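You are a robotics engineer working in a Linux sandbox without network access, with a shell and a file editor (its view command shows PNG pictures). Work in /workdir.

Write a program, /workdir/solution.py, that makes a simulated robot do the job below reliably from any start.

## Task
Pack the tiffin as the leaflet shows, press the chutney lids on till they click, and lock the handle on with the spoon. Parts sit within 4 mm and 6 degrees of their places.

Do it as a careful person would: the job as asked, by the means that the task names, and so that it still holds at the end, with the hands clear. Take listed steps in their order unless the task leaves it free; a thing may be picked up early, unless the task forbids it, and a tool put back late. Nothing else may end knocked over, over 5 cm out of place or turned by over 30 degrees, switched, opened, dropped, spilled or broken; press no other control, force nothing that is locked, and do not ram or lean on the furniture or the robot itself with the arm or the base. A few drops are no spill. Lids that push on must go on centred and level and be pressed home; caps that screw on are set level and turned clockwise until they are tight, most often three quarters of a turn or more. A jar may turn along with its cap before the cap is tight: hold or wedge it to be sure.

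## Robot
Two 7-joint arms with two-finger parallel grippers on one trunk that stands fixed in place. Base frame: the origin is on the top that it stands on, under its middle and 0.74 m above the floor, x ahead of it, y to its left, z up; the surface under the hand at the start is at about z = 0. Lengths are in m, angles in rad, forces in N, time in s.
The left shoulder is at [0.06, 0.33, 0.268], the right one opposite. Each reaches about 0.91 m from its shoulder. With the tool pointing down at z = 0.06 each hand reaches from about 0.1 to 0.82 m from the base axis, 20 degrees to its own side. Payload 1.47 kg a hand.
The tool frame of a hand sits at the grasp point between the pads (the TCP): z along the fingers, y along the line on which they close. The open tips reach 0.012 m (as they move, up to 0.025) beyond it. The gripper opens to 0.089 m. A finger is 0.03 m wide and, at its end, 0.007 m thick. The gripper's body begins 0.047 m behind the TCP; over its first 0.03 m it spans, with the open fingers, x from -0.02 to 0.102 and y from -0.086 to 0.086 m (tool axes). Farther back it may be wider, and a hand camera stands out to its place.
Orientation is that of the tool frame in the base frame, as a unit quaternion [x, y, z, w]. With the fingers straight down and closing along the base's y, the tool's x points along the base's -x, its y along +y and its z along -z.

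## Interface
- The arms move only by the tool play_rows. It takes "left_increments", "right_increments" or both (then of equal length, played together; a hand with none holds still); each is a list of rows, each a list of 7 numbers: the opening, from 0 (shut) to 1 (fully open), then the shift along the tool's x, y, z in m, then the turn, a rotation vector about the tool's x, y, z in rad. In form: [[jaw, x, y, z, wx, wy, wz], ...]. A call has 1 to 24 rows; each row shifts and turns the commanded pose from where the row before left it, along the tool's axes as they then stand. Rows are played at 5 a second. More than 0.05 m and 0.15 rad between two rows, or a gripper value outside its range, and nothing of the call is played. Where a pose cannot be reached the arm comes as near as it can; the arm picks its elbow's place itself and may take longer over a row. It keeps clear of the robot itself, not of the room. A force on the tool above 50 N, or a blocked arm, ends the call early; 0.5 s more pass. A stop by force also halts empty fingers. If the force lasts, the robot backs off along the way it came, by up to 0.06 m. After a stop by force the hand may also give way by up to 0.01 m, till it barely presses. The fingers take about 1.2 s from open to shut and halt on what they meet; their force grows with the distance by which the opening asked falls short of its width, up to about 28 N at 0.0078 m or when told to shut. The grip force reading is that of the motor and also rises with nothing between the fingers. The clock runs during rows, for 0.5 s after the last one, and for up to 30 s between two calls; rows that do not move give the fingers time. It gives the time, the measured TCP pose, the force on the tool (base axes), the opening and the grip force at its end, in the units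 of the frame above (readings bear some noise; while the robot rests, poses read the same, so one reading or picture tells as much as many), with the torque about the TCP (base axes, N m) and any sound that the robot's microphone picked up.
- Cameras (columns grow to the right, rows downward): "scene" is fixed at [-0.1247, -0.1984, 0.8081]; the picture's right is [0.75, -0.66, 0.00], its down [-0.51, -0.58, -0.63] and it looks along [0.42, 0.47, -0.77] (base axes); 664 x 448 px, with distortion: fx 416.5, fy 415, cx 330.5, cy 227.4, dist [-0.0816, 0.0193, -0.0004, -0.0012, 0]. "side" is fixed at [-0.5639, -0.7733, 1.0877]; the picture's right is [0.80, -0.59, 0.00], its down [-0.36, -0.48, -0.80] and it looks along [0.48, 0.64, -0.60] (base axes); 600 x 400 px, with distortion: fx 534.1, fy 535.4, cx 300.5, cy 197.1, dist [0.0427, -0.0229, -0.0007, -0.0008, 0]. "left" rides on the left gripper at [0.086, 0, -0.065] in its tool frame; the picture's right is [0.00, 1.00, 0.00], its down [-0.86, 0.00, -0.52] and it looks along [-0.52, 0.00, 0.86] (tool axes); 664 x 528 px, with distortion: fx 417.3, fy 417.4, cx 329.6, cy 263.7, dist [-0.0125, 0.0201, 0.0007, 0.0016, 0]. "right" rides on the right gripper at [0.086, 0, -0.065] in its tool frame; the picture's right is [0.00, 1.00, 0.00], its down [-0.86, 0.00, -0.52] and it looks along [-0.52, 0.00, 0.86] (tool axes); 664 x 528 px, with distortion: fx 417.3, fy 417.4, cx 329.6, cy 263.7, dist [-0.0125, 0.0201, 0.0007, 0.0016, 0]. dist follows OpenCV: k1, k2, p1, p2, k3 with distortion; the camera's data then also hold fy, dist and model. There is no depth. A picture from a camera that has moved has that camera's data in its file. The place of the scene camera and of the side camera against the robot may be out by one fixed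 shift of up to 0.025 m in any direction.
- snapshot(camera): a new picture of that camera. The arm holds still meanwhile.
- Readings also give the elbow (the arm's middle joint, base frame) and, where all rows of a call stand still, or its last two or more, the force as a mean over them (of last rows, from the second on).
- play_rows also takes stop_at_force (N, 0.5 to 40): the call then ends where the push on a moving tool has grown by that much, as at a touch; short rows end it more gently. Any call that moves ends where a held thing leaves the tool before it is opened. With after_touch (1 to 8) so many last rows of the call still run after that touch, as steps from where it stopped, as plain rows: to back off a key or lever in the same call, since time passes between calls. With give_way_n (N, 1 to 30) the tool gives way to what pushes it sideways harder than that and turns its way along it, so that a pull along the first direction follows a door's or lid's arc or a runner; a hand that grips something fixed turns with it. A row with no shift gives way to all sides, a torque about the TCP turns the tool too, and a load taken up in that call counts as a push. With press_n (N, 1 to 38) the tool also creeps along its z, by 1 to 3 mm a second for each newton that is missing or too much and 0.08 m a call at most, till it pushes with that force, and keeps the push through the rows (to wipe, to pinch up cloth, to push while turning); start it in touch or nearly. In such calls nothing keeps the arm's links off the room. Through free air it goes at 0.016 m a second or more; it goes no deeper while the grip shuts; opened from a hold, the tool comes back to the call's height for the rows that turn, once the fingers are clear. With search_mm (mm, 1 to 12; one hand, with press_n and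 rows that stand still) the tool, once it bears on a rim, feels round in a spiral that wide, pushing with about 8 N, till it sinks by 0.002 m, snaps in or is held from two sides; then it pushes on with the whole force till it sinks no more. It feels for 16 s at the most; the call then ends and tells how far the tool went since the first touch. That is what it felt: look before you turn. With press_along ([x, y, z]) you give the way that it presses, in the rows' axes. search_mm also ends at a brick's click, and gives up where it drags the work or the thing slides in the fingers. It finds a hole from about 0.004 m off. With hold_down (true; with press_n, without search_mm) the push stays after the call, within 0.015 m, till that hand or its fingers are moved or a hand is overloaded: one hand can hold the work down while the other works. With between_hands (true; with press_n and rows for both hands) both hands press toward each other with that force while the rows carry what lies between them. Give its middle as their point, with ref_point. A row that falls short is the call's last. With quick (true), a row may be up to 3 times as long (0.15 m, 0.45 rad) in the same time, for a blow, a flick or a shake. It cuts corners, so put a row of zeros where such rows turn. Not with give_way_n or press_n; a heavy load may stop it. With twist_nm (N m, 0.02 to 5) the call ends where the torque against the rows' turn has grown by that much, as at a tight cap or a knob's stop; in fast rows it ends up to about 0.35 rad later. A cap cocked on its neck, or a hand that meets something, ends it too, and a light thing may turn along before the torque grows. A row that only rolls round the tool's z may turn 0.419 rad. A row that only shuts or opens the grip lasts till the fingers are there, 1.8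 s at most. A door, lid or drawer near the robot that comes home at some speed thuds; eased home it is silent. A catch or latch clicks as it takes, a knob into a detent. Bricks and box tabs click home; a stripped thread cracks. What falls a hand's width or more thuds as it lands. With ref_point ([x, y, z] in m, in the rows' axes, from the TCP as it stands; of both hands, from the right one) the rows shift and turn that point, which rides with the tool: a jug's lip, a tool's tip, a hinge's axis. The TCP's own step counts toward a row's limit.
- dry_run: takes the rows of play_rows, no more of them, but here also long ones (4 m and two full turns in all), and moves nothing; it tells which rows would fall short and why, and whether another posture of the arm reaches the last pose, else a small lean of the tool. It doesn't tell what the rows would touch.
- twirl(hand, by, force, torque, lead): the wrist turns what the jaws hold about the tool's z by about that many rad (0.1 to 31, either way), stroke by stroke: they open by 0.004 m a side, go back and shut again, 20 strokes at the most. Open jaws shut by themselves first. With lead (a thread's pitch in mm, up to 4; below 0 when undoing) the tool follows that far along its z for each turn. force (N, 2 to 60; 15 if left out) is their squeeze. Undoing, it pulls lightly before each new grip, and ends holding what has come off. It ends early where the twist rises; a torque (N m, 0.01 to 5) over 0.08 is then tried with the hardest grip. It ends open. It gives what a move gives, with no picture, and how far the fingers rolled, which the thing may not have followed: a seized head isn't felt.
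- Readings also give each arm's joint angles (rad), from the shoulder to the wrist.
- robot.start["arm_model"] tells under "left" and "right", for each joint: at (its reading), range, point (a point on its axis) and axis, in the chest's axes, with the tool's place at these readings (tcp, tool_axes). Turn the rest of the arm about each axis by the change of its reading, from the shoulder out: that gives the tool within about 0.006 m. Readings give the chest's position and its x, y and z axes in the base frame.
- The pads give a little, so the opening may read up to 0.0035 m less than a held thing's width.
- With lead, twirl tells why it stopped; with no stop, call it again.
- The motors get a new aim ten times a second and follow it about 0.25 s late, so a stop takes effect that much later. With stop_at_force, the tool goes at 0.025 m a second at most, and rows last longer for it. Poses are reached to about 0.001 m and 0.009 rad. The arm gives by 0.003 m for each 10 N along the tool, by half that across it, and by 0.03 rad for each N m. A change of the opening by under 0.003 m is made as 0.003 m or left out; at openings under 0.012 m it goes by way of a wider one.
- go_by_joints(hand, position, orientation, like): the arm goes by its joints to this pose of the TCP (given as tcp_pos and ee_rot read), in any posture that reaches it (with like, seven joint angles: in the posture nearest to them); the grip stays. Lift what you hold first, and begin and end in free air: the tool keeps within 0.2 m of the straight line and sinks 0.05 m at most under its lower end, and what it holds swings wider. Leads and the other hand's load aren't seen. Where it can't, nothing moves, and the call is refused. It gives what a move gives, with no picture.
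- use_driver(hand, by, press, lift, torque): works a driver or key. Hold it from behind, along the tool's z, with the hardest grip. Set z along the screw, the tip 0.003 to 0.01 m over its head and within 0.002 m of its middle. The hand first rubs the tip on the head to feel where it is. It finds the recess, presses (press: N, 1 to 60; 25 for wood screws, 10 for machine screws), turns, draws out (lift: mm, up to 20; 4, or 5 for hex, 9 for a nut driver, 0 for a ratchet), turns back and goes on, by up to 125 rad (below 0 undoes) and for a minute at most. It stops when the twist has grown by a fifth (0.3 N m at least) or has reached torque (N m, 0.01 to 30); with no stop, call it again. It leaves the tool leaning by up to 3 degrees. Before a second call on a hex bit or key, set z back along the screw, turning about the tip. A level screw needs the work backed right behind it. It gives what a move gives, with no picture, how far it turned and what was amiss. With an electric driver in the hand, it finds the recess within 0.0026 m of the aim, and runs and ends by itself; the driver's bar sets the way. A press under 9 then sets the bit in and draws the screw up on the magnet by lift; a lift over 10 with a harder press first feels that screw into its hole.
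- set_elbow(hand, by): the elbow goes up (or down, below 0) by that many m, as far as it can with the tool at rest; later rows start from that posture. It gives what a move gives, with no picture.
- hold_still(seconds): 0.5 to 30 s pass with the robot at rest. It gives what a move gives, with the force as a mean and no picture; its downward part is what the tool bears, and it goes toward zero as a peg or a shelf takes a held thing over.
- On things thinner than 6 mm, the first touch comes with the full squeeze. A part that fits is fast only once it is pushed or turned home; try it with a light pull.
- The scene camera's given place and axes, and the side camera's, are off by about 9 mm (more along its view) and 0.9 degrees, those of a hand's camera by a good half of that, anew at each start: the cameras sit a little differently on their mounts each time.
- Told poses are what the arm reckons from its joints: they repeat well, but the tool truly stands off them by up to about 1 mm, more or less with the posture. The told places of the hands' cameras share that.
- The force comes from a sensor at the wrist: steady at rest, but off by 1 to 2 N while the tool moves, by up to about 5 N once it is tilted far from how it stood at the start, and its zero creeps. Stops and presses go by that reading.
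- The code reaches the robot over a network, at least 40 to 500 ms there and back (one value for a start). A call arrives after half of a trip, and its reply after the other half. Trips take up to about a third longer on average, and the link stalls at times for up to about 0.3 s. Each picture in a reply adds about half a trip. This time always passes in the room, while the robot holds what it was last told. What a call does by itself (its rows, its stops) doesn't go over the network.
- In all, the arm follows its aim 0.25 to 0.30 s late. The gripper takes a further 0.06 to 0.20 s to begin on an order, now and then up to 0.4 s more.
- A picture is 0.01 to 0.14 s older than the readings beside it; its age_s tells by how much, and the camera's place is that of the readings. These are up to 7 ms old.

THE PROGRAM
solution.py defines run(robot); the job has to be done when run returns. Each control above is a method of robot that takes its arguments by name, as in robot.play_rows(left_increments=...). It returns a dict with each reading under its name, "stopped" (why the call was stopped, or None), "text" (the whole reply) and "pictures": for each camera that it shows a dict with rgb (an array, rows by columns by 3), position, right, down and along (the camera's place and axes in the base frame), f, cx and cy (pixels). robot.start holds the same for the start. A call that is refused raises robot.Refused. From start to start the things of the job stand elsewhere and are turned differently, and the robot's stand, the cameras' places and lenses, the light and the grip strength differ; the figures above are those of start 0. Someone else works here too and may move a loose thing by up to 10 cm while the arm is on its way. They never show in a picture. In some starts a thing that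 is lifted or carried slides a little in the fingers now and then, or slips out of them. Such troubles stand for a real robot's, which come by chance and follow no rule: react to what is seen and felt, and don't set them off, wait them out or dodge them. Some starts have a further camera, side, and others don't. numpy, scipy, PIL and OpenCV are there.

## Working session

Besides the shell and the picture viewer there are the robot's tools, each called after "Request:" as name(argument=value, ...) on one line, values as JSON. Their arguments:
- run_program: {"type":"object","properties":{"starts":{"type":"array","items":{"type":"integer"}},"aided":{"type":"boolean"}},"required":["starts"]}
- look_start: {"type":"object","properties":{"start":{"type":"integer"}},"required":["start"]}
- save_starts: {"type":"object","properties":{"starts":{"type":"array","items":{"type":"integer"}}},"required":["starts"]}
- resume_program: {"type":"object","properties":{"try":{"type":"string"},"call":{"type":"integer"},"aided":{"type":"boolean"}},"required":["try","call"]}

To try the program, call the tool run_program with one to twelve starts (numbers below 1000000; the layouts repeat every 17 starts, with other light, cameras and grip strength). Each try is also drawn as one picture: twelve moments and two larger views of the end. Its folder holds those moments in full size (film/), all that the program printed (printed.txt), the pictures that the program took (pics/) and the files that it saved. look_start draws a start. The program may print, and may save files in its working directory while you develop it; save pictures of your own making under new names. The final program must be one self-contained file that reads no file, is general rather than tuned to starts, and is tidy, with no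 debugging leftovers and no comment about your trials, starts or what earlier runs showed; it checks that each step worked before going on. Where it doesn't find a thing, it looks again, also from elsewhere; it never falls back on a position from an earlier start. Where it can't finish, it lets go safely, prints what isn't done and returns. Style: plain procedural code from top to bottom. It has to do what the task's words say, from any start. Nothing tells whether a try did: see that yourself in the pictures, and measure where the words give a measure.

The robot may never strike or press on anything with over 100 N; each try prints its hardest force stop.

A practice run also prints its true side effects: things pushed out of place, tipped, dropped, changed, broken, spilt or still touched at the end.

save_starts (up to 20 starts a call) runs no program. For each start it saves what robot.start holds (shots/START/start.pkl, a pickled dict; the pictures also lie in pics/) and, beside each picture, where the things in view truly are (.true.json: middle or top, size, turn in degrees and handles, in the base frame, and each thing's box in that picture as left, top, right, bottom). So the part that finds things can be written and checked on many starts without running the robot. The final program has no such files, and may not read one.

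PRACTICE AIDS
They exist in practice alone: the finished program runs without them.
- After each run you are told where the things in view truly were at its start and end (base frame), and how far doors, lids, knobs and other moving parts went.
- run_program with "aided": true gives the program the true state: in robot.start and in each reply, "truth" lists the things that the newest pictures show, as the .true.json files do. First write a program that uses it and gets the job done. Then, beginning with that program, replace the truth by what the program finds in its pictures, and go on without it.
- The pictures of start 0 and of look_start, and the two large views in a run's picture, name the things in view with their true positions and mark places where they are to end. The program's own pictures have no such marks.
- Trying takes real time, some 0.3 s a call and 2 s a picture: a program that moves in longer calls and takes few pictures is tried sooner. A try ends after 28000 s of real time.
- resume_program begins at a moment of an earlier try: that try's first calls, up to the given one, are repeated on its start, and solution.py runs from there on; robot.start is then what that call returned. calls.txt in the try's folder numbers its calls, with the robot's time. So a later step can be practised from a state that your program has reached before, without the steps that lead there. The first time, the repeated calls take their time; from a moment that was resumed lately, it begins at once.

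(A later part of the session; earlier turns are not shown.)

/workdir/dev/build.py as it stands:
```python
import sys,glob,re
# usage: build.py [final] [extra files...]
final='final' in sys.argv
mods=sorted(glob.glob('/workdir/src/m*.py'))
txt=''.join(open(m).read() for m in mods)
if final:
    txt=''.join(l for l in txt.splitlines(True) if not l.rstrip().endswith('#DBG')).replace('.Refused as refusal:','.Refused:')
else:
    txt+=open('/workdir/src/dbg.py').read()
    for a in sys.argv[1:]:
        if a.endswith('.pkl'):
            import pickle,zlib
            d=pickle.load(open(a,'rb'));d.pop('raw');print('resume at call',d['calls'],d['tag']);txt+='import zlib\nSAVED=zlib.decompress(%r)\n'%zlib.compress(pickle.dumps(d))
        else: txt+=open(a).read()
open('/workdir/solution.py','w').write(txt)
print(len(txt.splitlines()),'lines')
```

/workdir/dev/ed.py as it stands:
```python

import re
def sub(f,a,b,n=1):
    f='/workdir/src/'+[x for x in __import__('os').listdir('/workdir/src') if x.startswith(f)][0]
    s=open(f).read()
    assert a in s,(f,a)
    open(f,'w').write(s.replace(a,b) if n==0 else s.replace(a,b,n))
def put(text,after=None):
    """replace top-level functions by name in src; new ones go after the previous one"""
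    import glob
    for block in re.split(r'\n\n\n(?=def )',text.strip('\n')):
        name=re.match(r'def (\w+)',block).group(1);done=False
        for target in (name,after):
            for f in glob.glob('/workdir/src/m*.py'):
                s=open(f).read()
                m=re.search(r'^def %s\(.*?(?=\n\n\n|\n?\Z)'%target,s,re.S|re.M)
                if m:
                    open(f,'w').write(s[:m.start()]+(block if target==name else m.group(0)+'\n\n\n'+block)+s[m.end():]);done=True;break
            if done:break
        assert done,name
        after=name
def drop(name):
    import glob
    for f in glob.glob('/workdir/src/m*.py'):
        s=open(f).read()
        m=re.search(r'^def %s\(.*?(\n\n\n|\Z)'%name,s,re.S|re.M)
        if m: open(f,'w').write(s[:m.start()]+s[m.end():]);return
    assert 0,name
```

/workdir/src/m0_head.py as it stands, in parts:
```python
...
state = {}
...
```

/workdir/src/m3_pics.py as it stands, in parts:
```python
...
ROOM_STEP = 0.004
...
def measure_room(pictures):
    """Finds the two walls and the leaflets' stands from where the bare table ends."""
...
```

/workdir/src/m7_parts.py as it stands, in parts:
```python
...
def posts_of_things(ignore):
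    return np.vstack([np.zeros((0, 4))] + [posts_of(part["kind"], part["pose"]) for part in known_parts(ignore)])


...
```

```bash
cd /workdir && sed -n 1,300p src/m9_act.py
```

```text
# ---------------------------------------------------------------- keeping track of the parts

def hulls_of(kind, pose):
    return [moved(pose, np.vstack([ring(radius, 0), ring(radius, top)]) + (x, y, 0))
            for x, y, radius, top in SHAPES[kind]["plan"]]


def past_the_stack(part, pictures):
    """The pictures without what the stack's wall and uprights hide of a part."""
    carrier, top = state["parts"]["carrier"], top_vessel()
    uprights = [] if part is carrier else [moved(carrier["pose"], upright * MM) for upright in UPRIGHTS]
    walls = [] if top is carrier or top is part else [(top["pose"], top["form"]["top"] - MM)]
    return [dict(masked(picture, uprights), walls=walls) for picture in pictures]


def locate(part, pictures, shift, rise=0.0, least=0.35):
    """A standing part's pose, or None if the pictures do not show it near its known place."""
    form, views = part["form"], past_the_stack(part, pictures)
    edged = [by_colour(view) for view in views] if part["packed"] and part["kind"] in FOOD else views
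    pose = fit(form, part["pose"], edged, level_spread(form, shift, rise))
    score = edge_score(form, pose, edged)
    if part["tint"] != "steel" or not part["packed"]:
        score *= min(1, 2.5 * tint_score(form, part["tint"], pose, views))
    note("track", part["name"], round(score, 2), "moved", (untwist(inverse(part["pose"]) @ pose) * 1000).round(1), "true", off_truth(part, pose), state["tag"])  #DBG
    return pose if score > least else None


def track(part, pictures, shift, rise=0.0):
    """Brings a standing part's pose up to date; False if it is not there."""
    pose = locate(part, pictures, shift, rise)
    if pose is not None:
        relocate(part, pose)
    return pose is not None


def look_at(hand, spot, distance, headings):
    """A picture of a spot from near each of some headings."""
    pictures = []
    for wanted in headings:
        near = wanted + np.array([0, 25, -25, 50, -50, 75, -75]) * DEG
        pictures += look_from(hand, [eye_on(spot, distance + more, heading, pitch)
                                     for more, pitch in ((0, 0), (0.05, 0), (0.05, 0.25), (0.05, -0.3)) for heading in near])
    return pictures


def seek_on_seats(part, pictures):
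    """Sees whether a lost part has fallen onto its seat; food may also have fallen onto the free seat of its like."""
    for twin in known_parts():
        if not twin["packed"] and (twin is part or twin["kind"] == part["kind"] in FOOD):
            shift = (1.5 if part["tint"] == "steel" else 4.5) * MM
            pose = locate(dict(part, pose=seat_of(twin), packed=True), pictures, shift, least=0.53)
            if pose is not None:
                part["place"], twin["place"] = twin["place"], part["place"]
                part.update(pose=pose, packed=True, lost=False, tries=0)
                return


def inspect_stack(hand):
    """Measures the carrier and what lies open in it from two sides, and searches for whatever is missing."""
    carrier = state["parts"]["carrier"]
    take_over(hand)
    for _ in range(3):
        state["tag"] = "inspect"  #DBG
        sides = yaw_of(carrier["pose"]) + np.array([90, -90]) * DEG
        sides = sorted(sides, key=lambda side: np.cos(side - yaw_of(tool_now(hand))))
        pictures = look_at(hand, moved(carrier["pose"], (0, 0, 0.07)), 0.255, sides)
        for part in known_parts():
            if part["lost"]:
                seek_on_seats(part, pictures)
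        top = top_vessel()
        if track(carrier, pictures, 1.5 * MM, 0.7 * MM) and (top is carrier or track(top, pictures, 1.5 * MM, 0.7 * MM)):
            break
        find_again(top, hand)
    else:
        return False
    state["measured by"] = hand
    lidded = [part["host"] for part in open_parts()]
    for part in open_parts():
        if part["name"] in lidded:
            continue
        shift, rise = (1.5 if part["tint"] == "steel" else 3) * MM, 0.7 * MM * (part["host"] != top["name"])
        if not (track(part, pictures, shift, rise) or track(part, pictures, 7 * MM)):
            part.update(packed=False, lost=True)
        elif part["kind"] == "lid":
            state["parts"][part["host"]]["pose"] = part["pose"] @ inverse(part["place"])
    return all(find_again(part, hand) for part in known_parts() if part["lost"])


def find_again(part, hand):
    """Looks for a part that is not where it was: round its last place first, then all over the table."""
    last, room, carrier, top = part["pose"], state["room"], state["parts"]["carrier"], top_vessel()
    state["tag"] = "search"  #DBG
    for phase in range(3):
        if phase:
            pictures = [picture for side in (OTHER[hand], hand) for picture in survey(side, 2 * phase)]
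            box = (0.0, room["front"], room["left"] - 1.15, room["left"])
        else:
            pictures = look_at(hand, last[:3, 3], 0.36, yaw_of(tool_now(hand)) + np.array([180, 60, -60]) * DEG)
            box = box_round(last, 0.14)
        levels = [(box, last[2, 3])] if part is top else [(box, floor) for floor in {0, RESTS_AT.get(part["kind"], 0)}]
        if part["tint"] != "steel":
            levels.append((box_round(top["pose"], 0.04), top["pose"][2, 3] + 6 * MM))
        others = [other for other in known_parts((part["name"],))
                  if not other["packed"] and (part["tint"] == "steel" or other["kind"] != "spoon")]
        others += open_parts() * (part is not top)
        views = pictures if part is top else past_the_stack(part, pictures)
        sightings = [sighting for level in levels for sighting in detect(part["kind"], part["tint"], views, *level, 6)]
        for score, pose in sorted(sightings, key=lambda sighting: -sighting[0]):
            note("search", part["name"], phase, round(score, 2), pose[:3, 3], off_truth(part, pose), level=int(score < 0.45))  #DBG
            if score > 0.45 and not overlaps(part["kind"], pose, others):
                if part is top:
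                    pose = pose @ at(yaw=np.pi * (pose[:3, 0] @ last[:3, 0] < 0))
                    part, pose = carrier, pose @ inverse(last) @ carrier["pose"]
                relocate(part, pose)
                part["lost"] = False
                return True
    return False


# ---------------------------------------------------------------- picking up and setting down

def take_over(hand):
    state["at work"] = hand
    return park(OTHER[hand])


def reach(hand, joints):
    """Travels to a posture with an empty hand; one that cannot be reached is left out of later plans."""
    arrived = travel(hand, joints)
    if not arrived:
        state["refused"].append((hand, joints))
    return arrived


def within_reach(hand, tools):
    """Whether the robot would let the tool glide from where it is through some poses."""
    poses = [state["aim"][hand]] + tools
    rows = [[state["jaw"][hand] / FULL_OPEN, *untwist(inverse(a) @ b)] for a, b in zip(poses, poses[1:])]
    possible = "fall short" not in call("dry_run", **{hand + "_increments": rows})["text"]
    if not possible:
        state["refused"].append((hand, joints_now(hand)))
    return possible


def rehearse(part, plan):
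    """Goes a plan's way backward with the empty hand, so that it meets with no refusal once it holds the part."""
    hand, seat = plan["hand"], target_of(part, plan)
    route = find_route(hand, plan["over_part"], plan["over_seat"], plan["laden"], surroundings(hand, (part["name"],)),
                       part["kind"] != "spoon")
    if not route:
        note("no laden route", part["name"], level=0)  #DBG
        state["refused"] += [(hand, plan["over_part"]), (hand, plan["over_seat"])]
        return False
    plan["route"] = [plan["over_part"]] + route
    set_jaw(hand, plan["wide"])
    return (reach(hand, plan["over_seat"])
            and within_reach(hand, [pose @ plan["tool"] for pose in way_in(part, plan["tool"], seat, plan["spot"] is None)])
            and all(reach(hand, joints) for joints in plan["route"][-2::-1])
            and within_reach(hand, [part["pose"] @ plan["pick_turn"] @ plan["tool"]]))


def target_of(part, plan):
    return (landing_of(part) if plan["spot"] is None else plan["spot"]) @ plan["seat_turn"]


def rise_to(hand, height):
    aim = state["aim"][hand]
    return glide(hand, raised(aim, max(height - aim[2, 3], 3 * MM)))


def height_of(hand, joints):
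    return joint_frames(hand, joints)[7][2, 3]


def withdraw(hand, opening, joints):
    """Opens the fingers and lifts the tool to the height that it has in a posture."""
    set_jaw(hand, opening)
    rise_to(hand, height_of(hand, joints))


def squeeze(part, plan):
    """Shuts the fingers, on food no further than it takes to bear; False if they are not on the part then."""
    hand, soft = plan["hand"], part["kind"] in FOOD
    for notch in np.arange(5) + min(part["misses"], 2) if soft else [0]:
        set_jaw(hand, plan["loose"])
        set_jaw(hand, plan["tight"] - 0.8 * MM * notch, MM * soft)
        note("grip", state["jaw"][hand], opening_now(hand), state["now"][hand + "_grasp_force"], force_now(hand))  #DBG
        held_open = part["kind"] == "roll" or opening_now(hand) - state["jaw"][hand] > 0.5 * MM
        if held_open and state["now"][hand + "_grasp_force"] > (1 if part["kind"] == "roll" else 2.8):
            return abs(opening_now(hand) - plan["width"]) < 3 * MM
    return False


def pick_up(part, plan):
    """Looks at the part under the hand and shuts the fingers on it; False if that fails."""
    hand = plan["hand"]
    set_jaw(hand, plan["wide"])
    glide(hand, raised(part["pose"] @ plan["tool"], 0.056))
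    state["tag"] = "pick " + part["name"]  #DBG
    pose = locate(part, [take_picture(hand)], (1 if part["packed"] else 4) * MM)
    if pose is None:
        part["lost"] = not part["packed"]
        return False
    if not part["packed"]:
        part["pose"] = pose
    low, lead = part["pose"] @ plan["tool"], shortfall(hand)
    if glide(hand, raised(low, 0.035)) and not glide(hand, at(*(lead + shortfall(hand)) * 0.4) @ low, 2.5 * MM, 4):
        glide(hand, raised(tool_now(hand), 1.5 * MM))
    high = (tool_now(hand) - low)[2, 3]
    note("pick miss", ((tool_now(hand) - low)[:3, 3] * 1000).round(1))  #DBG
    plan["gripped"] = inverse(raised(plan["tool"], high))
    if high < 3.5 * MM and squeeze(part, plan):
        return True
    state["refused"].append((hand, plan["over_part"]))
    return False


def steady(laddu, plan):
    """Picks a laddu up, having let it go just over its plate a few times first.

    So it rolls onto its steady side there and not in the tin, and it shows to which side it settles when let go.
    """
    hand = plan["hand"]
    laddu["pose"] = raised(laddu["pose"], min(RESTS_AT["laddu"] - laddu["pose"][2, 3], 0))
    for releases in range(7):
        before = laddu["pose"]
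        if releases:
            glide(hand, raised(state["aim"][hand], drop_of(laddu, plan["tool"])))
        if not pick_up(laddu, plan):
            return False
        if releases >= 3 and apart(before, laddu["pose"]) < 4.3 * MM:
            plan["seat_turn"] = plan["seat_turn"] @ at(y=-0.85 * (inverse(before) @ laddu["pose"])[1, 3])
            break
    return True


def held_form(part, hand):
    """A part's shape in the fingers, which squash a roll."""
    form = part["form"]
    return dict(form, bodies=[form["bodies"][0] * (1, opening_now(hand) / 0.028, 1)]) if part["kind"] == "roll" else form


def fit_held(form, picture, held, play):
    """The score and the pose in the tool frame with which a picture shows a held part, within some play of a pose."""
    tool = picture["tool"]
    pose = fit(form, tool @ held, [picture], np.multiply(play, [MM] * 3 + [DEG] * 3), tool @ PINCH)
    return edge_score(form, pose, [picture]), inverse(tool) @ pose


def fit_gripped(part, plan, picture):
    play = PLAY_IN_GRIP.get(part["kind"], PLAY_IN_GRIP["tin"])
    return fit_held(held_form(part, plan["hand"]), picture, plan["gripped"], play)


def measure_hold(part, plan):
    """Finds out how a part sits in the fingers. Gives the picture past the part, or None if they have lost it."""
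    hand, form, first = plan["hand"], held_form(part, plan["hand"]), plan["first seen"]
    state["tag"] = "hold " + part["name"]  #DBG
    picture, by_sight = take_picture(hand), part["kind"] in ("spoon", "pot", "lid")
    score, seen = fit_gripped(part, plan, picture) if by_sight else (edge_score(form, picture["tool"] @ first, [picture]), first)
    slid_score, slid = fit_held(form, picture, first, SLIDE_IN_GRIP)
    slide = untwist(inverse(PINCH) @ slid @ inverse(first) @ PINCH)
    note("hold", part["name"], round(score, 2), round(slid_score, 2), "off grip", (untwist(inverse(plan["gripped"]) @ seen) * 1000).round(1), "slid", (slide * 1000).round(1), "true", off_truth(part, picture["tool"] @ plan["gripped"]), opening_now(hand))  #DBG
    if max(score, slid_score) < 0.35 or abs(opening_now(hand) - plan["width"]) > 3.3 * MM:
        return None
    if slid_score > score + 0.12 and max(np.linalg.norm(slide[:3]) / MM, np.linalg.norm(slide[3:]) / DEG * 1.4) > 1.8:
        seen = slid
    plan["held"] = seen if by_sight else seen @ inverse(first) @ plan["gripped"]
    return masked(picture, hulls_of(part["kind"], picture["tool"] @ seen))


def take_aim(part, plan):
    """Measures the held part and its seat in one picture; False if either is not there."""
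    picture, host = measure_hold(part, plan), state["parts"][part["host"]]
    if picture is None or plan["spot"] is not None:
        return picture is not None
    return locate(host, [picture], MM) is not None if host["kind"] == "carrier" else track(host, [picture], 0.7 * MM)


def tool_over_seat(part, plan, height):
    """The tool pose that holds a part that far over its seat."""
    return raised(target_of(part, plan), height) @ inverse(plan["held"])


def deliver(part, plan):
    """Lifts a gripped part, carries it along the plan's route and seats it; False if it is lost or stopped on the way."""
    hand = plan["hand"]
    state["slipped at"], part["packed"], plan["held"] = None, False, plan["gripped"]
    glide(hand, raised(state["aim"][hand], 6 * MM))
    plan["first seen"] = fit_gripped(part, plan, take_picture(hand))[1]
    rise_to(hand, height_of(hand, plan["over_part"]))
    if not all(travel(hand, joints, part["name"], plan["laden"]) for joints in plan["route"][1:]):
        return False
    if part["kind"] == "spoon" and plan["spot"] is None:
        return thread_spoon(part, plan)
    for _ in range(2):
        if lower(part, plan):
            return True
```

```bash
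cd /workdir && sed -n 301,600p src/m9_act.py
```

```text
        rise_to(hand, height_of(hand, plan["over_seat"]))
    return False


def put_back(part, plan):
    """Returns a part that could not be seated to where it was taken from, or else sets it down where the hand is."""
    hand, slipped_at = plan["hand"], state["slipped at"]
    if opening_now(hand) > plan["width"] - 3.3 * MM:
        low = raised(part["pose"], 0.01 if part["kind"] in FOOD else -3 * MM) @ inverse(plan["held"])
        if not (travel(hand, plan["over_part"], part["name"], plan["laden"]) and glide(hand, raised(low, 0.04), stop=4)):
            low = raised(state["aim"][hand], (low - state["aim"][hand])[2, 3])
        glide(hand, low, MM, 2)
    if slipped_at is not None:
        part["pose"] = at(*(slipped_at @ plan["held"])[:2, 3])
    part["lost"] = True
    withdraw(hand, plan["loose"], plan["over_part"])


def set_down(part, plan):
    """Feels a held part down onto its seat; where it catches on the way, it is tried again a little to each side."""
    hand, final, steel, lead = plan["hand"], plan["spot"] is None, part["tint"] == "steel", np.zeros(3)
    for aside in HOPS:
        drop = drop_of(part, inverse(plan["held"])) * final
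        low = at(*aside) @ tool_over_seat(part, plan, drop)
        start = (state["aim"][hand] - low)[2, 3]
        stages = [start - 3 * MM, *np.arange(start - 6 * MM, 0.02, -0.019)] if steel else []
        for height in [height for height in stages + [0.016, 0.013, 0.010] if height < start - 2 * MM]:
            if not glide(hand, at(*lead) @ raised(low, height), (0.8 if steel else 3) * MM, 2.2):
                break
            # The arm stops a little beside its aim, so the aim is made to lead by as much.
            lead += 0.6 * (raised(low, height) - tool_now(hand))[:3, 3]
        else:
            glide(hand, at(*lead) @ raised(low, 0 if drop else -3.5 * MM), (1.2 if drop else 0.6) * MM, 2)
        short = (tool_now(hand) - low)[2, 3]
        note("lowered", part["name"], (aside * 1000).round(1), round(short * 1000, 1), "at", ((tool_now(hand) - low)[:2, 3] * 1000).round(1), "lead", (lead * 1000).round(1), force_now(hand), state["now"][hand + "_torque"])  #DBG
        if short < (9 if not final else 2.8 if steel else 4.5) * MM:
            return True
        glide(hand, raised(state["aim"][hand], 0.011), 2 * MM)
        if steel and measure_hold(part, plan) is None:
            break
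    return False


def lower(part, plan):
    """Lowers a held part onto its seat; False if it is lost or stopped on the way."""
    hand = plan["hand"]
    height = (state["aim"][hand] - tool_over_seat(part, plan, 0))[2, 3]
    for height in [height] + [0.047] * bool(part["tint"] != "steel" and height > 0.06):
        if not (glide(hand, tool_over_seat(part, plan, height)) and take_aim(part, plan)
                and glide(hand, tool_over_seat(part, plan, height))):
            return False
    return set_down(part, plan)


def shift_over(part, hand):
    """Takes a gripped part the last few millimetres to its seat. A laddu tends to roll, so every other time it is lifted."""
    start, lifted = tool_now(hand), part["kind"] == "laddu" and part["tries"] % 2 == 1
    lift = (2.2 if lifted else 0.5) * MM
    goal = at(*offset_of(part), lift) @ start
    if lifted:
        glide(hand, raised(start, lift), 0.7 * MM, 2.5)
    if glide(hand, goal, 0.7 * MM, 2.5):
        glide(hand, at(*shortfall(hand)[:2] * 0.7, 0.5 * MM - lift) @ goal, 0.7 * MM, 2.5)


def move_part(part, plan):
    """Carries a plan out. What is packed already is only shifted, except for a lid that would not click."""
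    hand = plan["hand"]
    part["pose"] = part["pose"] @ plan["pick_turn"]
    if not (steady if part["kind"] == "laddu" and not part["packed"] else pick_up)(part, plan):
        withdraw(hand, plan["wide"], plan["over_part"])
        return
    if part["packed"] and part["kind"] != "lid":
        shift_over(part, hand)
    elif deliver(part, plan):
        part["tries"] = 0
    else:
        state["tag"] = "failed"; take_picture(plan["hand"]); note("FAILED", part["name"], off_truth(part, seat_of(part)), level=0)  #DBG
        put_back(part, plan)
        part["misses"] += 1
        return
    withdraw(hand, plan["loose"], plan["over_seat"])
    part.update(pose=target_of(part, dict(plan, seat_turn=at())), packed=plan["spot"] is None)
    state["refused"] = state["refused"][-4:]


def clicked():
    return any("snap" in sound or "click" in sound for sound in state["heard"])


def press_lid(lid, hand):
    """Presses on the lid that the shut fingers touch, harder step by step, until it clicks."""
    aim, here, free, give = state["aim"][hand], tool_now(hand), force_now(hand), np.zeros(2)
    for _ in range(18):
        drift, push = (tool_now(hand) - here)[:3, 3], force_now(hand) - free
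        note("press", push, (drift * 1000).round(1), (untwist(inverse(here) @ tool_now(hand))[3:] / DEG).round(1))  #DBG
        if clicked() or push[2] > 39 or drift[2] < -5 * MM:
            break
        # The loaded arm bends sideways as well; the aim leads against that, so that the pot is not dragged.
        error = drift[:2] - 0.15 * MM * push[:2]
        give += 0.4 * error
        if not urge(hand, (*(-give - 0.7 * error), -2.3 * MM)):
            break
    urge(hand, (raised(aim, 3 * MM) - state["aim"][hand])[:3, 3], 8)
    if clicked():
        lid.update(fast=True, tries=0)


def drag(part, hand, way):
    """Bears lightly on the part that the shut fingers touch, and draws it along a level way."""
    goal, free = tool_now(hand)[:2, 3] + way, force_now(hand)
    for _ in range(6):
        if (force_now(hand) - free)[2] < 1.3:
            urge(hand, (0, 0, -0.8 * MM))
            note("bear", force_now(hand) - free)  #DBG
    for _ in range(4):
        rest = 0.7 * (goal - tool_now(hand)[:2, 3])
        if not urge(hand, (*rest, 0), 3 + int(np.linalg.norm(rest) / (2 * MM)), stop_at_force=3.5 if part["kind"] in FOOD else 14):
            return
        note("drag", ((goal - tool_now(hand)[:2, 3]) * 1000).round(1), force_now(hand))  #DBG
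    urge(hand, (*-shortfall(hand)[:2], 0), 2)


def touch(part, plan):
    """Carries out a plan to press or draw a part; False if the hand does not get there."""
    hand, low = plan["hand"], plan["low"]
    set_jaw(hand, 0)
    if not (reach(hand, plan["over_part"]) and within_reach(hand, [low])):
        return False
    if glide(hand, raised(low, 0.016), 3 * MM, 4):
        low = at(*shortfall(hand)) @ low
        if not (glide(hand, raised(low, 4 * MM), 0.7 * MM, 2.5) and glide(hand, raised(low, -5 * MM), 0.4 * MM, 2)):
            if plan["way"] is None:
                press_lid(part, hand)
            else:
                drag(part, hand, plan["way"])
                part.update(pose=at(*plan["way"]) @ part["pose"], lost=not part["packed"])
    rise_to(hand, height_of(hand, plan["over_part"]))
    return True


def is_seated(part):
    """Whether a part is packed and needs no setting right; the more often that was tried, the more is let pass."""
    if not (part["packed"] and part["fast"]):
        return False
    lidded = part["name"] in [other["host"] for other in open_parts()]
    movable = part["kind"] in FOOD + ("pot", "lid", "spoon") and not lidded
    return not movable or np.linalg.norm(offset_of(part)) < (1.8 + 0.25 * part["tries"]) * MM


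def try_to_seat(part):
    """Makes one attempt at getting a part to its place; False if there is no way left to try."""
    for _ in range(20):
        plan = choose_plan(part)
        note("plan", part["name"], round(plan["cost"], 1), plan.get("hand"), plan.get("over_part"), plan.get("over_seat"), plan.get("spot") is not None)  #DBG
        if plan["cost"] == np.inf:
            break
        if state["measured by"] != plan["hand"] and plan["spot"] is None:
            if not inspect_stack(plan["hand"]):
                break
        elif "low" in plan:
            if take_over(plan["hand"]) and touch(part, plan):
                return True
        elif take_over(plan["hand"]) and rehearse(part, plan):
            state["heard"] = []
            move_part(part, plan)
            return True
    return False


def thread_spoon(part, plan):
    """Slides the held spoon through both uprights; where its tip butts, it is tried a little higher or lower."""
    def tool_at(out, up=1.5 * MM):
        return seat_of(part) @ at(out, 0, up) @ inverse(plan["held"])

    hand = plan["hand"]
    for out in (SPOON_RUN, SPOON_RUN - 4 * MM):
        if not (glide(hand, tool_at(out, 12 * MM), stop=3) and take_aim(part, plan)):
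            return False
    for face in (0.0645, -0.0615):
        out, measured = face + 0.094 - part["place"][0, 3], plan["held"]
        for droop, swerve in [(0.3, 0), (1.8, 0), (-1.2, 0), (3.3, 0), (-2.7, 0), (4.8, 0), (6.3, 0), (2, 3), (2, -3)]:
            plan["held"] = measured @ BOWL @ twist(np.array([0, 0, 0, 0, -droop, swerve]) / 167) @ inverse(BOWL)
            glide(hand, tool_at(out + 3 * MM), 4 * MM, 4)
            through = glide(hand, tool_at(out - 9 * MM), 0.8 * MM, 1.5)
            note("poke", face, droop, swerve, through, force_now(hand), off_truth(part, tool_now(hand) @ plan["held"]))  #DBG
            if through:
                break
            glide(hand, at(*seat_of(part)[:3, 0] * 6 * MM) @ state["aim"][hand])
        else:
            glide(hand, tool_at(SPOON_RUN + 4 * MM))
            return False
    glide(hand, tool_at(0, 0.5 * MM), MM, 2)
    return True


def pack(part):
    """Takes a part to its place and sees to it that it, and all else that lies open in the carrier, sits right."""
    state["refused"] = []
    for _ in range(30):
        amiss = next((other for other in [part] + open_parts() if not is_seated(other)), None)
        if amiss is None:
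            return True
        amiss["tries"] += 1
        if try_to_seat(amiss):
            if amiss["misses"] > 7 or not inspect_stack(state["at work"]):
                break
        elif amiss["packed"] and amiss["fast"]:
            amiss["tries"] = np.inf
            note("no way", amiss["name"], level=-1)  #DBG
        else:
            break
        note(amiss["name"], state["at work"][0], "seen", (-seat_of(amiss)[:2, :2].T @ offset_of(amiss) * 1000).round(1), "true", true_in_carrier(amiss), level=0)  #DBG
    return False


def settle():
    """Gives the laddus time to roll on before the cover hides them, and sets them right if they do."""
    for _ in range(4):
        last = open_parts()[-1]
        for _ in range(3):
            call("hold_still", seconds=30)
        if not inspect_stack(state["at work"]):
            return False
        if all(map(is_seated, open_parts())):
            break
        if not pack(last):
            return False
    return True


def choose_spoon_side():
    """Turns the carrier's frame so that the spoon goes in from the end that is easier to reach."""
    parts = state["parts"]
    carrier, spoon, costs = parts["carrier"], parts["spoon"], []
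    state["parts"] = {"carrier": carrier, "spoon": spoon}
    for _ in range(2):
        carrier["pose"] = carrier["pose"] @ at(yaw=np.pi)
        cost = make_plan(spoon, seat_of(spoon))["cost"]
        costs.append((cost if cost < np.inf else 10 + plan_relay(spoon)["cost"], carrier["pose"]))
    carrier["pose"] = min(costs, key=lambda pair: pair[0])[1]
    state["parts"] = parts


def find_everything():
    """Measures the room, the cameras' mounts and all the parts; False if one stays missing."""
    pictures, used = look_round_the_room(), 0
    for phase in range(4):
        for hand in HANDS:
            pictures += survey(hand, phase)
            calibrate(hand, pictures)
        if find_parts(pictures[used:]):
            posts, bare = posts_of_things(()), measure_room(pictures)["bare"]
            state["room"].update(bare=bare, free=np.float32(ndimage.distance_transform_edt(bare) * ROOM_STEP),
                                 clutter=(posts[:, 1] - posts[:, 2]).min() - 0.13)
            return True
        used = len(pictures)
    return False


def run(robot):
    state.clear()
    state.update({"robot": robot, "now": dict(robot.start), "refused": [], "at work": "right", "measured by": None,
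                  "mount": dict.fromkeys(HANDS, np.zeros(6)), "balance": dict.fromkeys(HANDS, np.ones(3)),
                  "jaw": dict.fromkeys(HANDS, FULL_OPEN), "heard": [], "chance": np.random.default_rng(0)})
    state["aim"] = {hand: tool_now(hand) for hand in HANDS}
    state["parts"] = {name: {"name": name, "kind": kind, "tint": tint, "form": SHAPES[kind], "host": host,
                             "place": at(*np.multiply(place, MM)), "pose": None, "packed": kind == "carrier",
                             "fast": kind != "lid", "lost": False, "tries": 0, "misses": 0}
                      for name, kind, tint, host, place in LEAFLET}
    waiting = list(state["parts"].values())[1:]
    if find_everything():
        choose_spoon_side()
        while waiting and (waiting[0]["kind"] != "cover" or settle()) and pack(waiting[0]):
            waiting.pop(0)
    else:
        print("Not found:", ", ".join(name for name, part in state["parts"].items() if part["pose"] is None))
    for hand in (state["at work"], OTHER[state["at work"]]):
        park(hand)
    waiting += [part for part in known_parts() if part["packed"] and np.linalg.norm(offset_of(part)) > TOLERANCE]
    print("Not in place: " + ", ".join(part["name"] for part in waiting) if waiting else "The tiffin is packed and locked.")
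```

```bash
cd /workdir && cat > /tmp/e.py <<'EOF'
exec(open('dev/ed.py').read())
put('''
def claim_room():
    """Widens the strip of table in which the arms may go low, so that it takes in all the parts."""
    posts = posts_of_things(())
    state["room"]["clutter"] = min(state["room"]["clutter"], (posts[:, 1] - posts[:, 2]).min() - 0.13)
''',after='posts_of_things')
sub('m9','''                part["lost"] = False
                return True''','''                part["lost"] = False
                claim_room()
                return True''')
sub('m9','''            posts, bare = posts_of_things(()), measure_room(pictures)["bare"]
            state["room"].update(bare=bare, free=np.float32(ndimage.distance_transform_edt(bare) * ROOM_STEP),
                                 clutter=(posts[:, 1] - posts[:, 2]).min() - 0.13)
''','''            bare = measure_room(pictures)["bare"]
            state["room"].update(bare=bare, free=np.float32(ndimage.distance_transform_edt(bare) * ROOM_STEP))
            claim_room()
''')
EOF
python3 /tmp/e.py && python3 dev/build.py && cp -r src src_bak6 && cat /tmp/m2.txt | tail -20; pgrep -af t_moved; nproc
```

```text
1973 lines
      green pot [ 0.17 -0.35] l0 other#0@1:-31>ok0.8 | l1 ik>ok0.7 | l2 ik>ik | l3 ik>ok0.7 | l4 ik>ok0.7 | r0 ik>ok0.7 | r1 own#0@1:-7>ok1.1 | r2 own#0@1:-7>ok1.1 | r3 own#0@1:-7>ok0.8 | r4 own#0@1:-7>ok0.8
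11 gap 136 front 0.74 left 0.56 20 s
      red lid [ 0.09 -0.24] l0 trunk#0@1:-14>ok0.9 | l1 ik>ok0.9 | l2 ik>ik | l3 ik>ok0.9 | l4 ik>ok0.9 | r0 ik>ok0.9 | r1 trunk#0@1:-14>ok1.0 | r2 trunk#0@1:-14>ok1.0 | r3 trunk#0@1:-14>ok0.9 | r4 trunk#0@1:-14>ok0.9
12 gap 43 front 0.75 left 0.66 23 s
      red lid [ 0.58 -0.07] l0 leaf1#24@1:-9>ok0.9 | l1 ik>ok0.9 | l2 ik>ok0.9 | l3 ik>ok1.3 | l4 ik>ok1.3 | r0 leaf1#24@1:-9>ok0.9 | r1 ik>ik | r2 ik>ik | r3 ik>ik | r4 ik>ik
13 gap 210 front 0.7 left 0.66 13 s
      green pot [ 0.65 -0.07] l0 leaf1#26@0:-31>ok1.0 | l1 ik>ok1.0 | l2 ik>ok1.0 | l3 ik>ok0.9 | l4 ik>ok0.9 | r0 leaf1#26@1:-31>ok1.0 | r1 ik>ik | r2 ik>ik | r3 ik>ik | r4 ik>ik
13 gap 195 front 0.7 left 0.66 13 s
      green pot [ 0.63 -0.08] l0 leaf1#20@1:-21>ok1.0 | l1 ik>ok1.0 | l2 ik>ok1.0 | l3 ik>ok0.9 | l4 ik>ok0.9 | r0 leaf1#20@1:-21>ok1.0 | r1 ik>ik | r2 ik>ik | r3 ik>ik | r4 ik>ik
15 gap 225 front 0.74 left 0.81 3 s
      spoon [0.48 0.01] l0 clutter#24@1:-11>ok0.1 | l1 ik>ik | l2 ik>ik | l3 ik>ok0.2 | l4 ik>ok0.2 | r0 clutter#24@1:-11>ok0.2 | r1 clutter#24@1:-11>ok0.2 | r2 clutter#24@1:-11>ok0.2 | r3 clutter#24@1:-11>ok0.2 | r4 clutter#24@1:-11>ik
15 gap 260 front 0.74 left 0.81 3 s
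      spoon [ 0.54 -0.01] l0 ik>ok0.1 | l1 ik>ik | l2 ik>ik | l3 ik>ok0.2 | l4 ik>ok0.2 | r0 clutter#24@1:-13>ok0.2 | r1 ik>ok0.2 | r2 ik>ok0.2 | r3 ik>ok0.2 | r4 ik>ik
15 gap 168 front 0.74 left 0.81 4 s
      spoon [0.51 0.16] l0 leaf1#17@1:-4>ok0.1 | l1 ik>ik | l2 ik>ik | l3 ik>ok0.2 | l4 ik>ok0.2 | r0 leaf1#17@1:-4>ok0.2 | r1 ik>ok0.2 | r2 ik>ok0.2 | r3 ik>ok0.2 | r4 ik>ik
16 gap 57 front 0.74 left 0.51 25 s
      green pot [ 0.6  -0.22] l0 ik>ok1.5 | l1 ik>ok1.4 | l2 ik>ik | l3 ik>ok1.4 | l4 ik>ok1.4 | r0 leaf1#21@1:-15>ok1.4 | r1 leaf1#5@1:-28>ok1.4 | r2 leaf1#5@1:-28>ok1.4 | r3 leaf1#5@1:-30>ok1.4 | r4 ik>ik
16 gap 350 front 0.74 left 0.51 2 s
      spoon [ 0.53 -0.29] l0 ik>ok0.5 | l1 ik>ik | l2 ik>ik | l3 ik>ik | l4 ik>ik | r0 clutter#24@1:-27>ok0.3 | r1 clutter#24@1:-27>ik | r2 ik>ok0.2 | r3 clutter#24@1:-27>ok0.3 | r4 clutter#24@1:-27>ok0.3
[(('cover', 'ok'), 24), (('four-part tin', 'ok'), 24), (('handle', 'ok'), 24), (('laddu', 'ok'), 96), (('lid', 'INF'), 2), (('lid', 'ok'), 22), (('pot', 'INF'), 5), (('pot', 'ok'), 40), (('pot', 'relay'), 3), (('roll', 'draw'), 7), (('roll', 'ok'), 41), (('spoon', 'INF'), 4), (('spoon', 'ok'), 19), (('spoon', 'relay'), 1), (('two-part tin', 'ok'), 48)]
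2
```

Request:
run_program(starts=[51,52,53,54,55,56])

```text
start 51: the program ran to its end; ended at 2418 s after 1300 calls; force stops 0; side effects: none; picture: runs/054_start51/film.png
truly, at the start (base frame, m): tiffin carrier middle [0.254, 0.364, 0.09], turned -90.0 degrees; two-part tiffin tin middle [0.098, 0.518, 0.025], turned 175.0 degrees; two-part tiffin tin middle [0.176, 0.673, 0.025], turned -169.0 degrees; four-part tiffin tin middle [0.386, 0.739, 0.025], turned 137.0 degrees; shallow tiffin cover middle [0.396, 0.47, 0.009], turned -89.0 degrees; carrying handle middle [0.411, 0.322, 0.025], turned -2.0 degrees; locking spoon middle [0.45, 0.132, 0.019], turned -87.0 degrees; cheela roll middle [0.236, 0.238, 0.015], turned -4.0 degrees; cheela roll middle [0.234, 0.178, 0.015], turned 1.0 degrees; laddu middle [0.2, 0.121, 0.019], turned 88.0 degrees; laddu middle [0.197, 0.059, 0.019], turned 158.0 degrees; laddu middle [0.262, 0.118, 0.019], turned -132.0 degrees; laddu middle [0.259, 0.056, 0.019], turned -62.0 degrees; mint chutney pot middle [0.124, -0.072, 0.014], turned -138.0 degrees; tomato chutney pot middle [0.381, 0.17, 0.014], turned 24.0 degrees; chutney pot lid middle [0.628, 0.04, 0.005], turned 91.0 degrees
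truly, at the end (base frame, m): tiffin carrier middle [0.251, 0.364, 0.09], turned -90.0 degrees; two-part tiffin tin middle [0.251, 0.365, 0.073], turned 90.0 degrees; two-part tiffin tin middle [0.251, 0.365, 0.029], turned -90.0 degrees; four-part tiffin tin middle [0.252, 0.365, 0.117], turned -89.0 degrees; shallow tiffin cover middle [0.252, 0.364, 0.145], turned 91.0 degrees; carrying handle middle [0.25, 0.365, 0.178], turned -90.0 degrees; locking spoon middle [0.251, 0.35, 0.161], turned -90.0 degrees; cheela roll middle [0.23, 0.364, 0.021], turned -90.0 degrees; cheela roll middle [0.273, 0.366, 0.021], turned 90.0 degrees; laddu middle [0.229, 0.343, 0.112], turned -129.0 degrees; laddu middle [0.274, 0.386, 0.112], turned -158.0 degrees; laddu middle [0.274, 0.342, 0.112], turned -67.0 degrees; laddu middle [0.23, 0.385, 0.112], turned -64.0 degrees; mint chutney pot middle [0.223, 0.364, 0.068], turned 133.0 degrees; tomato chutney pot middle [0.279, 0.366, 0.068], turned -156.0 degrees; chutney pot lid middle [0.223, 0.364, 0.08], turned -44.0 degrees
The tiffin is packed and locked.
{'refused': 2, 'lowered': 18, ' plan ': 33}

start 52: the program ran to its end; ended at 3410 s after 1609 calls; force stops 0; side effects: none; picture: runs/054_start52/film.png
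truly, at the start (base frame, m): tiffin carrier middle [0.249, 0.307, 0.09], turned -83.0 degrees; two-part tiffin tin middle [0.197, 0.485, 0.025], turned 16.0 degrees; two-part tiffin tin middle [0.236, 0.679, 0.025], turned -130.0 degrees; four-part tiffin tin middle [0.459, 0.606, 0.025], turned -98.0 degrees; shallow tiffin cover middle [0.435, 0.398, 0.009], turned -108.0 degrees; carrying handle middle [0.441, 0.237, 0.025], turned 4.0 degrees; locking spoon middle [0.433, 0.0, 0.019], turned -89.0 degrees; cheela roll middle [0.236, 0.155, 0.015], turned -23.0 degrees; cheela roll middle [0.215, 0.098, 0.015], turned -18.0 degrees; laddu middle [0.165, 0.054, 0.019], turned 69.0 degrees; laddu middle [0.143, -0.004, 0.019], turned 139.0 degrees; laddu middle [0.223, 0.032, 0.019], turned -151.0 degrees; laddu middle [0.201, -0.026, 0.019], turned -81.0 degrees; mint chutney pot middle [0.555, 0.045, 0.014], turned -1.0 degrees; tomato chutney pot middle [0.495, -0.065, 0.014], turned 173.0 degrees; chutney pot lid middle [0.36, -0.053, 0.005], turned -92.0 degrees
truly, at the end (base frame, m): tiffin carrier middle [0.245, 0.307, 0.09], turned -78.0 degrees; two-part tiffin tin middle [0.245, 0.306, 0.029], turned -79.0 degrees; two-part tiffin tin middle [0.246, 0.306, 0.073], turned -78.0 degrees; four-part tiffin tin middle [0.245, 0.306, 0.117], turned 103.0 degrees; shallow tiffin cover middle [0.244, 0.306, 0.145], turned 102.0 degrees; carrying handle middle [0.245, 0.307, 0.178], turned -79.0 degrees; locking spoon middle [0.249, 0.291, 0.161], turned -78.0 degrees; cheela roll middle [0.265, 0.31, 0.021], turned -79.0 degrees; cheela roll middle [0.224, 0.303, 0.021], turned -79.0 degrees; laddu middle [0.227, 0.282, 0.112], turned 145.0 degrees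; laddu middle [0.262, 0.335, 0.112], turned 90.0 degrees; laddu middle [0.215, 0.328, 0.112], turned 112.0 degrees; laddu middle [0.272, 0.292, 0.112], turned 101.0 degrees; mint chutney pot middle [0.218, 0.301, 0.068], turned 115.0 degrees; tomato chutney pot middle [0.273, 0.312, 0.068], turned 35.0 degrees; chutney pot lid middle [0.218, 0.301, 0.08], turned 175.0 degrees
The tiffin is packed and locked.
{'left the tool': 1, 'lowered': 36, ' plan ': 41}

start 53: the program ran to its end; ended at 1329 s after 714 calls; force stops 0; side effects: none; picture: runs/054_start53/film.png
truly, at the start (base frame, m): tiffin carrier middle [0.257, 0.213, 0.09], turned 25.0 degrees; two-part tiffin tin middle [0.208, 0.401, 0.025], turned 80.0 degrees; two-part tiffin tin middle [0.222, 0.595, 0.025], turned 169.0 degrees; four-part tiffin tin middle [0.463, 0.556, 0.025], turned 17.0 degrees; shallow tiffin cover middle [0.449, 0.304, 0.009], turned -70.0 degrees; carrying handle middle [0.464, 0.159, 0.025], turned 0.0 degrees; locking spoon middle [0.446, -0.107, 0.019], turned -83.0 degrees; cheela roll middle [0.284, 0.056, 0.015], turned -2.0 degrees; cheela roll middle [0.284, -0.004, 0.015], turned 3.0 degrees; laddu middle [0.253, -0.063, 0.019], turned 90.0 degrees; laddu middle [0.253, -0.125, 0.019], turned 160.0 degrees; laddu middle [0.315, -0.063, 0.019], turned -130.0 degrees; laddu middle [0.315, -0.125, 0.019], turned -60.0 degrees; mint chutney pot middle [0.076, 0.159, 0.014], turned -172.0 degrees; tomato chutney pot middle [0.585, -0.073, 0.014], turned 130.0 degrees; chutney pot lid middle [0.618, -0.163, 0.005], turned 76.0 degrees
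truly, at the end (base frame, m): tiffin carrier middle [0.26, 0.212, 0.09], turned 25.0 degrees; two-part tiffin tin middle [0.26, 0.212, 0.073], turned 25.0 degrees; two-part tiffin tin middle [0.261, 0.212, 0.029], turned -155.0 degrees; four-part tiffin tin middle [0.463, 0.556, 0.025], turned 17.0 degrees; shallow tiffin cover middle [0.449, 0.304, 0.009], turned -70.0 degrees; carrying handle middle [0.464, 0.159, 0.025], turned 0.0 degrees; locking spoon middle [0.446, -0.107, 0.019], turned -83.0 degrees; cheela roll middle [0.271, 0.191, 0.021], turned -155.0 degrees; laddu middle [0.253, -0.063, 0.019], turned 90.0 degrees; laddu middle [0.253, -0.125, 0.019], turned 160.0 degrees; laddu middle [0.315, -0.063, 0.019], turned -130.0 degrees; laddu middle [0.315, -0.125, 0.019], turned -60.0 degrees; mint chutney pot middle [0.076, 0.159, 0.014], turned -172.0 degrees; tomato chutney pot middle [0.617, -0.02, 0.02], turned 147.0 degrees; chutney pot lid middle [0.618, -0.163, 0.005], turned 76.0 degrees; chutney pot lid middle [0.44, 0.043, 0.005], turned -162.0 degrees
Not in place: red pot, green pot, red lid, green lid, upper tin, first laddu, second laddu, third laddu, fourth laddu, cover, handle, spoon
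{'FAILED': 1, 'search': 53, 'left the tool': 1, 'thud': 1, 'lowered': 8, ' plan ': 17}

start 54: the program ran to its end; ended at 2426 s after 1319 calls; force stops 0; side effects: none; picture: runs/054_start54/film.png
truly, at the start (base frame, m): tiffin carrier middle [0.295, 0.005, 0.09], turned -87.0 degrees; two-part tiffin tin middle [0.228, 0.185, 0.025], turned 71.0 degrees; two-part tiffin tin middle [0.217, 0.373, 0.025], turned 118.0 degrees; four-part tiffin tin middle [0.5, 0.365, 0.025], turned -94.0 degrees; shallow tiffin cover middle [0.436, 0.17, 0.009], turned -79.0 degrees; carrying handle middle [0.459, -0.034, 0.025], turned 2.0 degrees; locking spoon middle [0.489, -0.243, 0.019], turned -89.0 degrees; cheela roll middle [0.322, -0.167, 0.015], turned -1.0 degrees; cheela roll middle [0.323, -0.227, 0.015], turned 4.0 degrees; laddu middle [0.293, -0.287, 0.019], turned 91.0 degrees; laddu middle [0.293, -0.349, 0.019], turned 161.0 degrees; laddu middle [0.355, -0.286, 0.019], turned -129.0 degrees; laddu middle [0.355, -0.348, 0.019], turned -59.0 degrees; mint chutney pot middle [0.436, -0.15, 0.014], turned 88.0 degrees; tomato chutney pot middle [0.085, -0.205, 0.014], turned -88.0 degrees; chutney pot lid middle [0.582, -0.243, 0.005], turned -152.0 degrees
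truly, at the end (base frame, m): tiffin carrier middle [0.294, 0.003, 0.09], turned -85.0 degrees; two-part tiffin tin middle [0.293, 0.003, 0.029], turned 95.0 degrees; two-part tiffin tin middle [0.294, 0.003, 0.073], turned 95.0 degrees; four-part tiffin tin middle [0.294, 0.003, 0.117], turned 94.0 degrees; shallow tiffin cover middle [0.294, 0.004, 0.145], turned -85.0 degrees; carrying handle middle [0.294, 0.004, 0.178], turned 94.0 degrees; locking spoon middle [0.295, -0.011, 0.161], turned -85.0 degrees; cheela roll middle [0.314, 0.005, 0.021], turned 95.0 degrees; cheela roll middle [0.273, 0.002, 0.021], turned -85.0 degrees; laddu middle [0.315, 0.027, 0.112], turned -42.0 degrees; laddu middle [0.275, -0.021, 0.112], turned -83.0 degrees; laddu middle [0.317, -0.017, 0.112], turned -30.0 degrees; laddu middle [0.27, 0.022, 0.112], turned -84.0 degrees; mint chutney pot middle [0.265, 0.001, 0.068], turned -43.0 degrees; tomato chutney pot middle [0.323, 0.005, 0.068], turned -142.0 degrees; chutney pot lid middle [0.265, 0.001, 0.08], turned 107.0 degrees
The tiffin is packed and locked.
{'lowered': 34, ' plan ': 32}

start 55: the program ran to its end; ended at 2640 s after 1459 calls; force stops 0; side effects: none; picture: runs/054_start55/film.png
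truly, at the start (base frame, m): tiffin carrier middle [0.132, 0.089, 0.09], turned 10.0 degrees; two-part tiffin tin middle [0.249, 0.271, 0.025], turned -104.0 degrees; two-part tiffin tin middle [0.144, 0.485, 0.025], turned -116.0 degrees; four-part tiffin tin middle [0.37, 0.441, 0.025], turned 7.0 degrees; shallow tiffin cover middle [0.407, 0.268, 0.009], turned -95.0 degrees; carrying handle middle [0.316, 0.126, 0.025], turned -5.0 degrees; locking spoon middle [0.459, -0.131, 0.019], turned -90.0 degrees; cheela roll middle [0.216, -0.062, 0.015], turned 12.0 degrees; cheela roll middle [0.23, -0.12, 0.015], turned 17.0 degrees; laddu middle [0.214, -0.185, 0.019], turned 104.0 degrees; laddu middle [0.229, -0.245, 0.019], turned 174.0 degrees; laddu middle [0.275, -0.17, 0.019], turned -116.0 degrees; laddu middle [0.29, -0.23, 0.019], turned -46.0 degrees; mint chutney pot middle [0.383, -0.095, 0.014], turned 86.0 degrees; tomato chutney pot middle [0.558, -0.272, 0.014], turned 1.0 degrees; chutney pot lid middle [0.407, 0.009, 0.005], turned 103.0 degrees
truly, at the end (base frame, m): tiffin carrier middle [0.135, 0.082, 0.09], turned 10.0 degrees; two-part tiffin tin middle [0.135, 0.082, 0.029], turned 10.0 degrees; two-part tiffin tin middle [0.134, 0.082, 0.073], turned 10.0 degrees; four-part tiffin tin middle [0.135, 0.082, 0.117], turned 9.0 degrees; shallow tiffin cover middle [0.134, 0.083, 0.145], turned 10.0 degrees; carrying handle middle [0.135, 0.081, 0.178], turned 10.0 degrees; locking spoon middle [0.149, 0.085, 0.161], turned 9.0 degrees; cheela roll middle [0.131, 0.103, 0.021], turned -170.0 degrees; cheela roll middle [0.138, 0.061, 0.021], turned 10.0 degrees; laddu middle [0.11, 0.101, 0.112], turned -25.0 degrees; laddu middle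 [0.162, 0.064, 0.112], turned -11.0 degrees; laddu middle [0.118, 0.056, 0.112], turned -62.0 degrees; laddu middle [0.151, 0.107, 0.112], turned -158.0 degrees; mint chutney pot middle [0.138, 0.054, 0.068], turned -56.0 degrees; tomato chutney pot middle [0.13, 0.112, 0.068], turned 144.0 degrees; chutney pot lid middle [0.138, 0.054, 0.08], turned 21.0 degrees
The tiffin is packed and locked.
{'FAILED': 2, 'search': 8, 'left the tool': 6, 'thud': 1, 'lowered': 16, ' plan ': 41}

start 56: the program ran to its end; ended at 2309 s after 1212 calls; force stops 0; side effects: none; picture: runs/054_start56/film.png
truly, at the start (base frame, m): tiffin carrier middle [0.27, 0.11, 0.09], turned -83.0 degrees; two-part tiffin tin middle [0.213, 0.286, 0.025], turned -76.0 degrees; two-part tiffin tin middle [0.157, 0.48, 0.025], turned -7.0 degrees; four-part tiffin tin middle [0.468, 0.462, 0.025], turned 1.0 degrees; shallow tiffin cover middle [0.456, 0.273, 0.009], turned -99.0 degrees; carrying handle middle [0.446, 0.125, 0.025], turned -2.0 degrees; locking spoon middle [0.499, -0.137, 0.019], turned -93.0 degrees; cheela roll middle [0.198, -0.048, 0.015], turned -4.0 degrees; cheela roll middle [0.196, -0.108, 0.015], turned 1.0 degrees; laddu middle [0.163, -0.166, 0.019], turned 88.0 degrees; laddu middle [0.162, -0.228, 0.019], turned 158.0 degrees; laddu middle [0.225, -0.168, 0.019], turned -132.0 degrees; laddu middle [0.224, -0.23, 0.019], turned -62.0 degrees; mint chutney pot middle [0.34, -0.27, 0.014], turned 82.0 degrees; tomato chutney pot middle [0.542, -0.302, 0.014], turned 7.0 degrees; chutney pot lid middle [0.602, -0.163, 0.005], turned 96.0 degrees
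truly, at the end (base frame, m): tiffin carrier middle [0.258, 0.108, 0.09], turned -83.0 degrees; two-part tiffin tin middle [0.258, 0.108, 0.029], turned -83.0 degrees; two-part tiffin tin middle [0.257, 0.107, 0.073], turned -83.0 degrees; four-part tiffin tin middle [0.258, 0.107, 0.117], turned 97.0 degrees; shallow tiffin cover middle [0.257, 0.108, 0.145], turned 98.0 degrees; carrying handle middle [0.257, 0.107, 0.178], turned 97.0 degrees; locking spoon middle [0.26, 0.093, 0.161], turned -83.0 degrees; cheela roll middle [0.279, 0.11, 0.021], turned -83.0 degrees; cheela roll middle [0.236, 0.105, 0.021], turned -83.0 degrees; laddu middle [0.277, 0.132, 0.112], turned -121.0 degrees; laddu middle [0.238, 0.083, 0.112], turned -130.0 degrees; laddu middle [0.282, 0.087, 0.112], turned -60.0 degrees; laddu middle [0.232, 0.126, 0.112], turned -145.0 degrees; mint chutney pot middle [0.229, 0.103, 0.068], turned 44.0 degrees; tomato chutney pot middle [0.286, 0.11, 0.068], turned 75.0 degrees; chutney pot lid middle [0.229, 0.103, 0.08], turned -122.0 degrees
The tiffin is packed and locked.
{'lowered': 23, ' plan ': 32}
```

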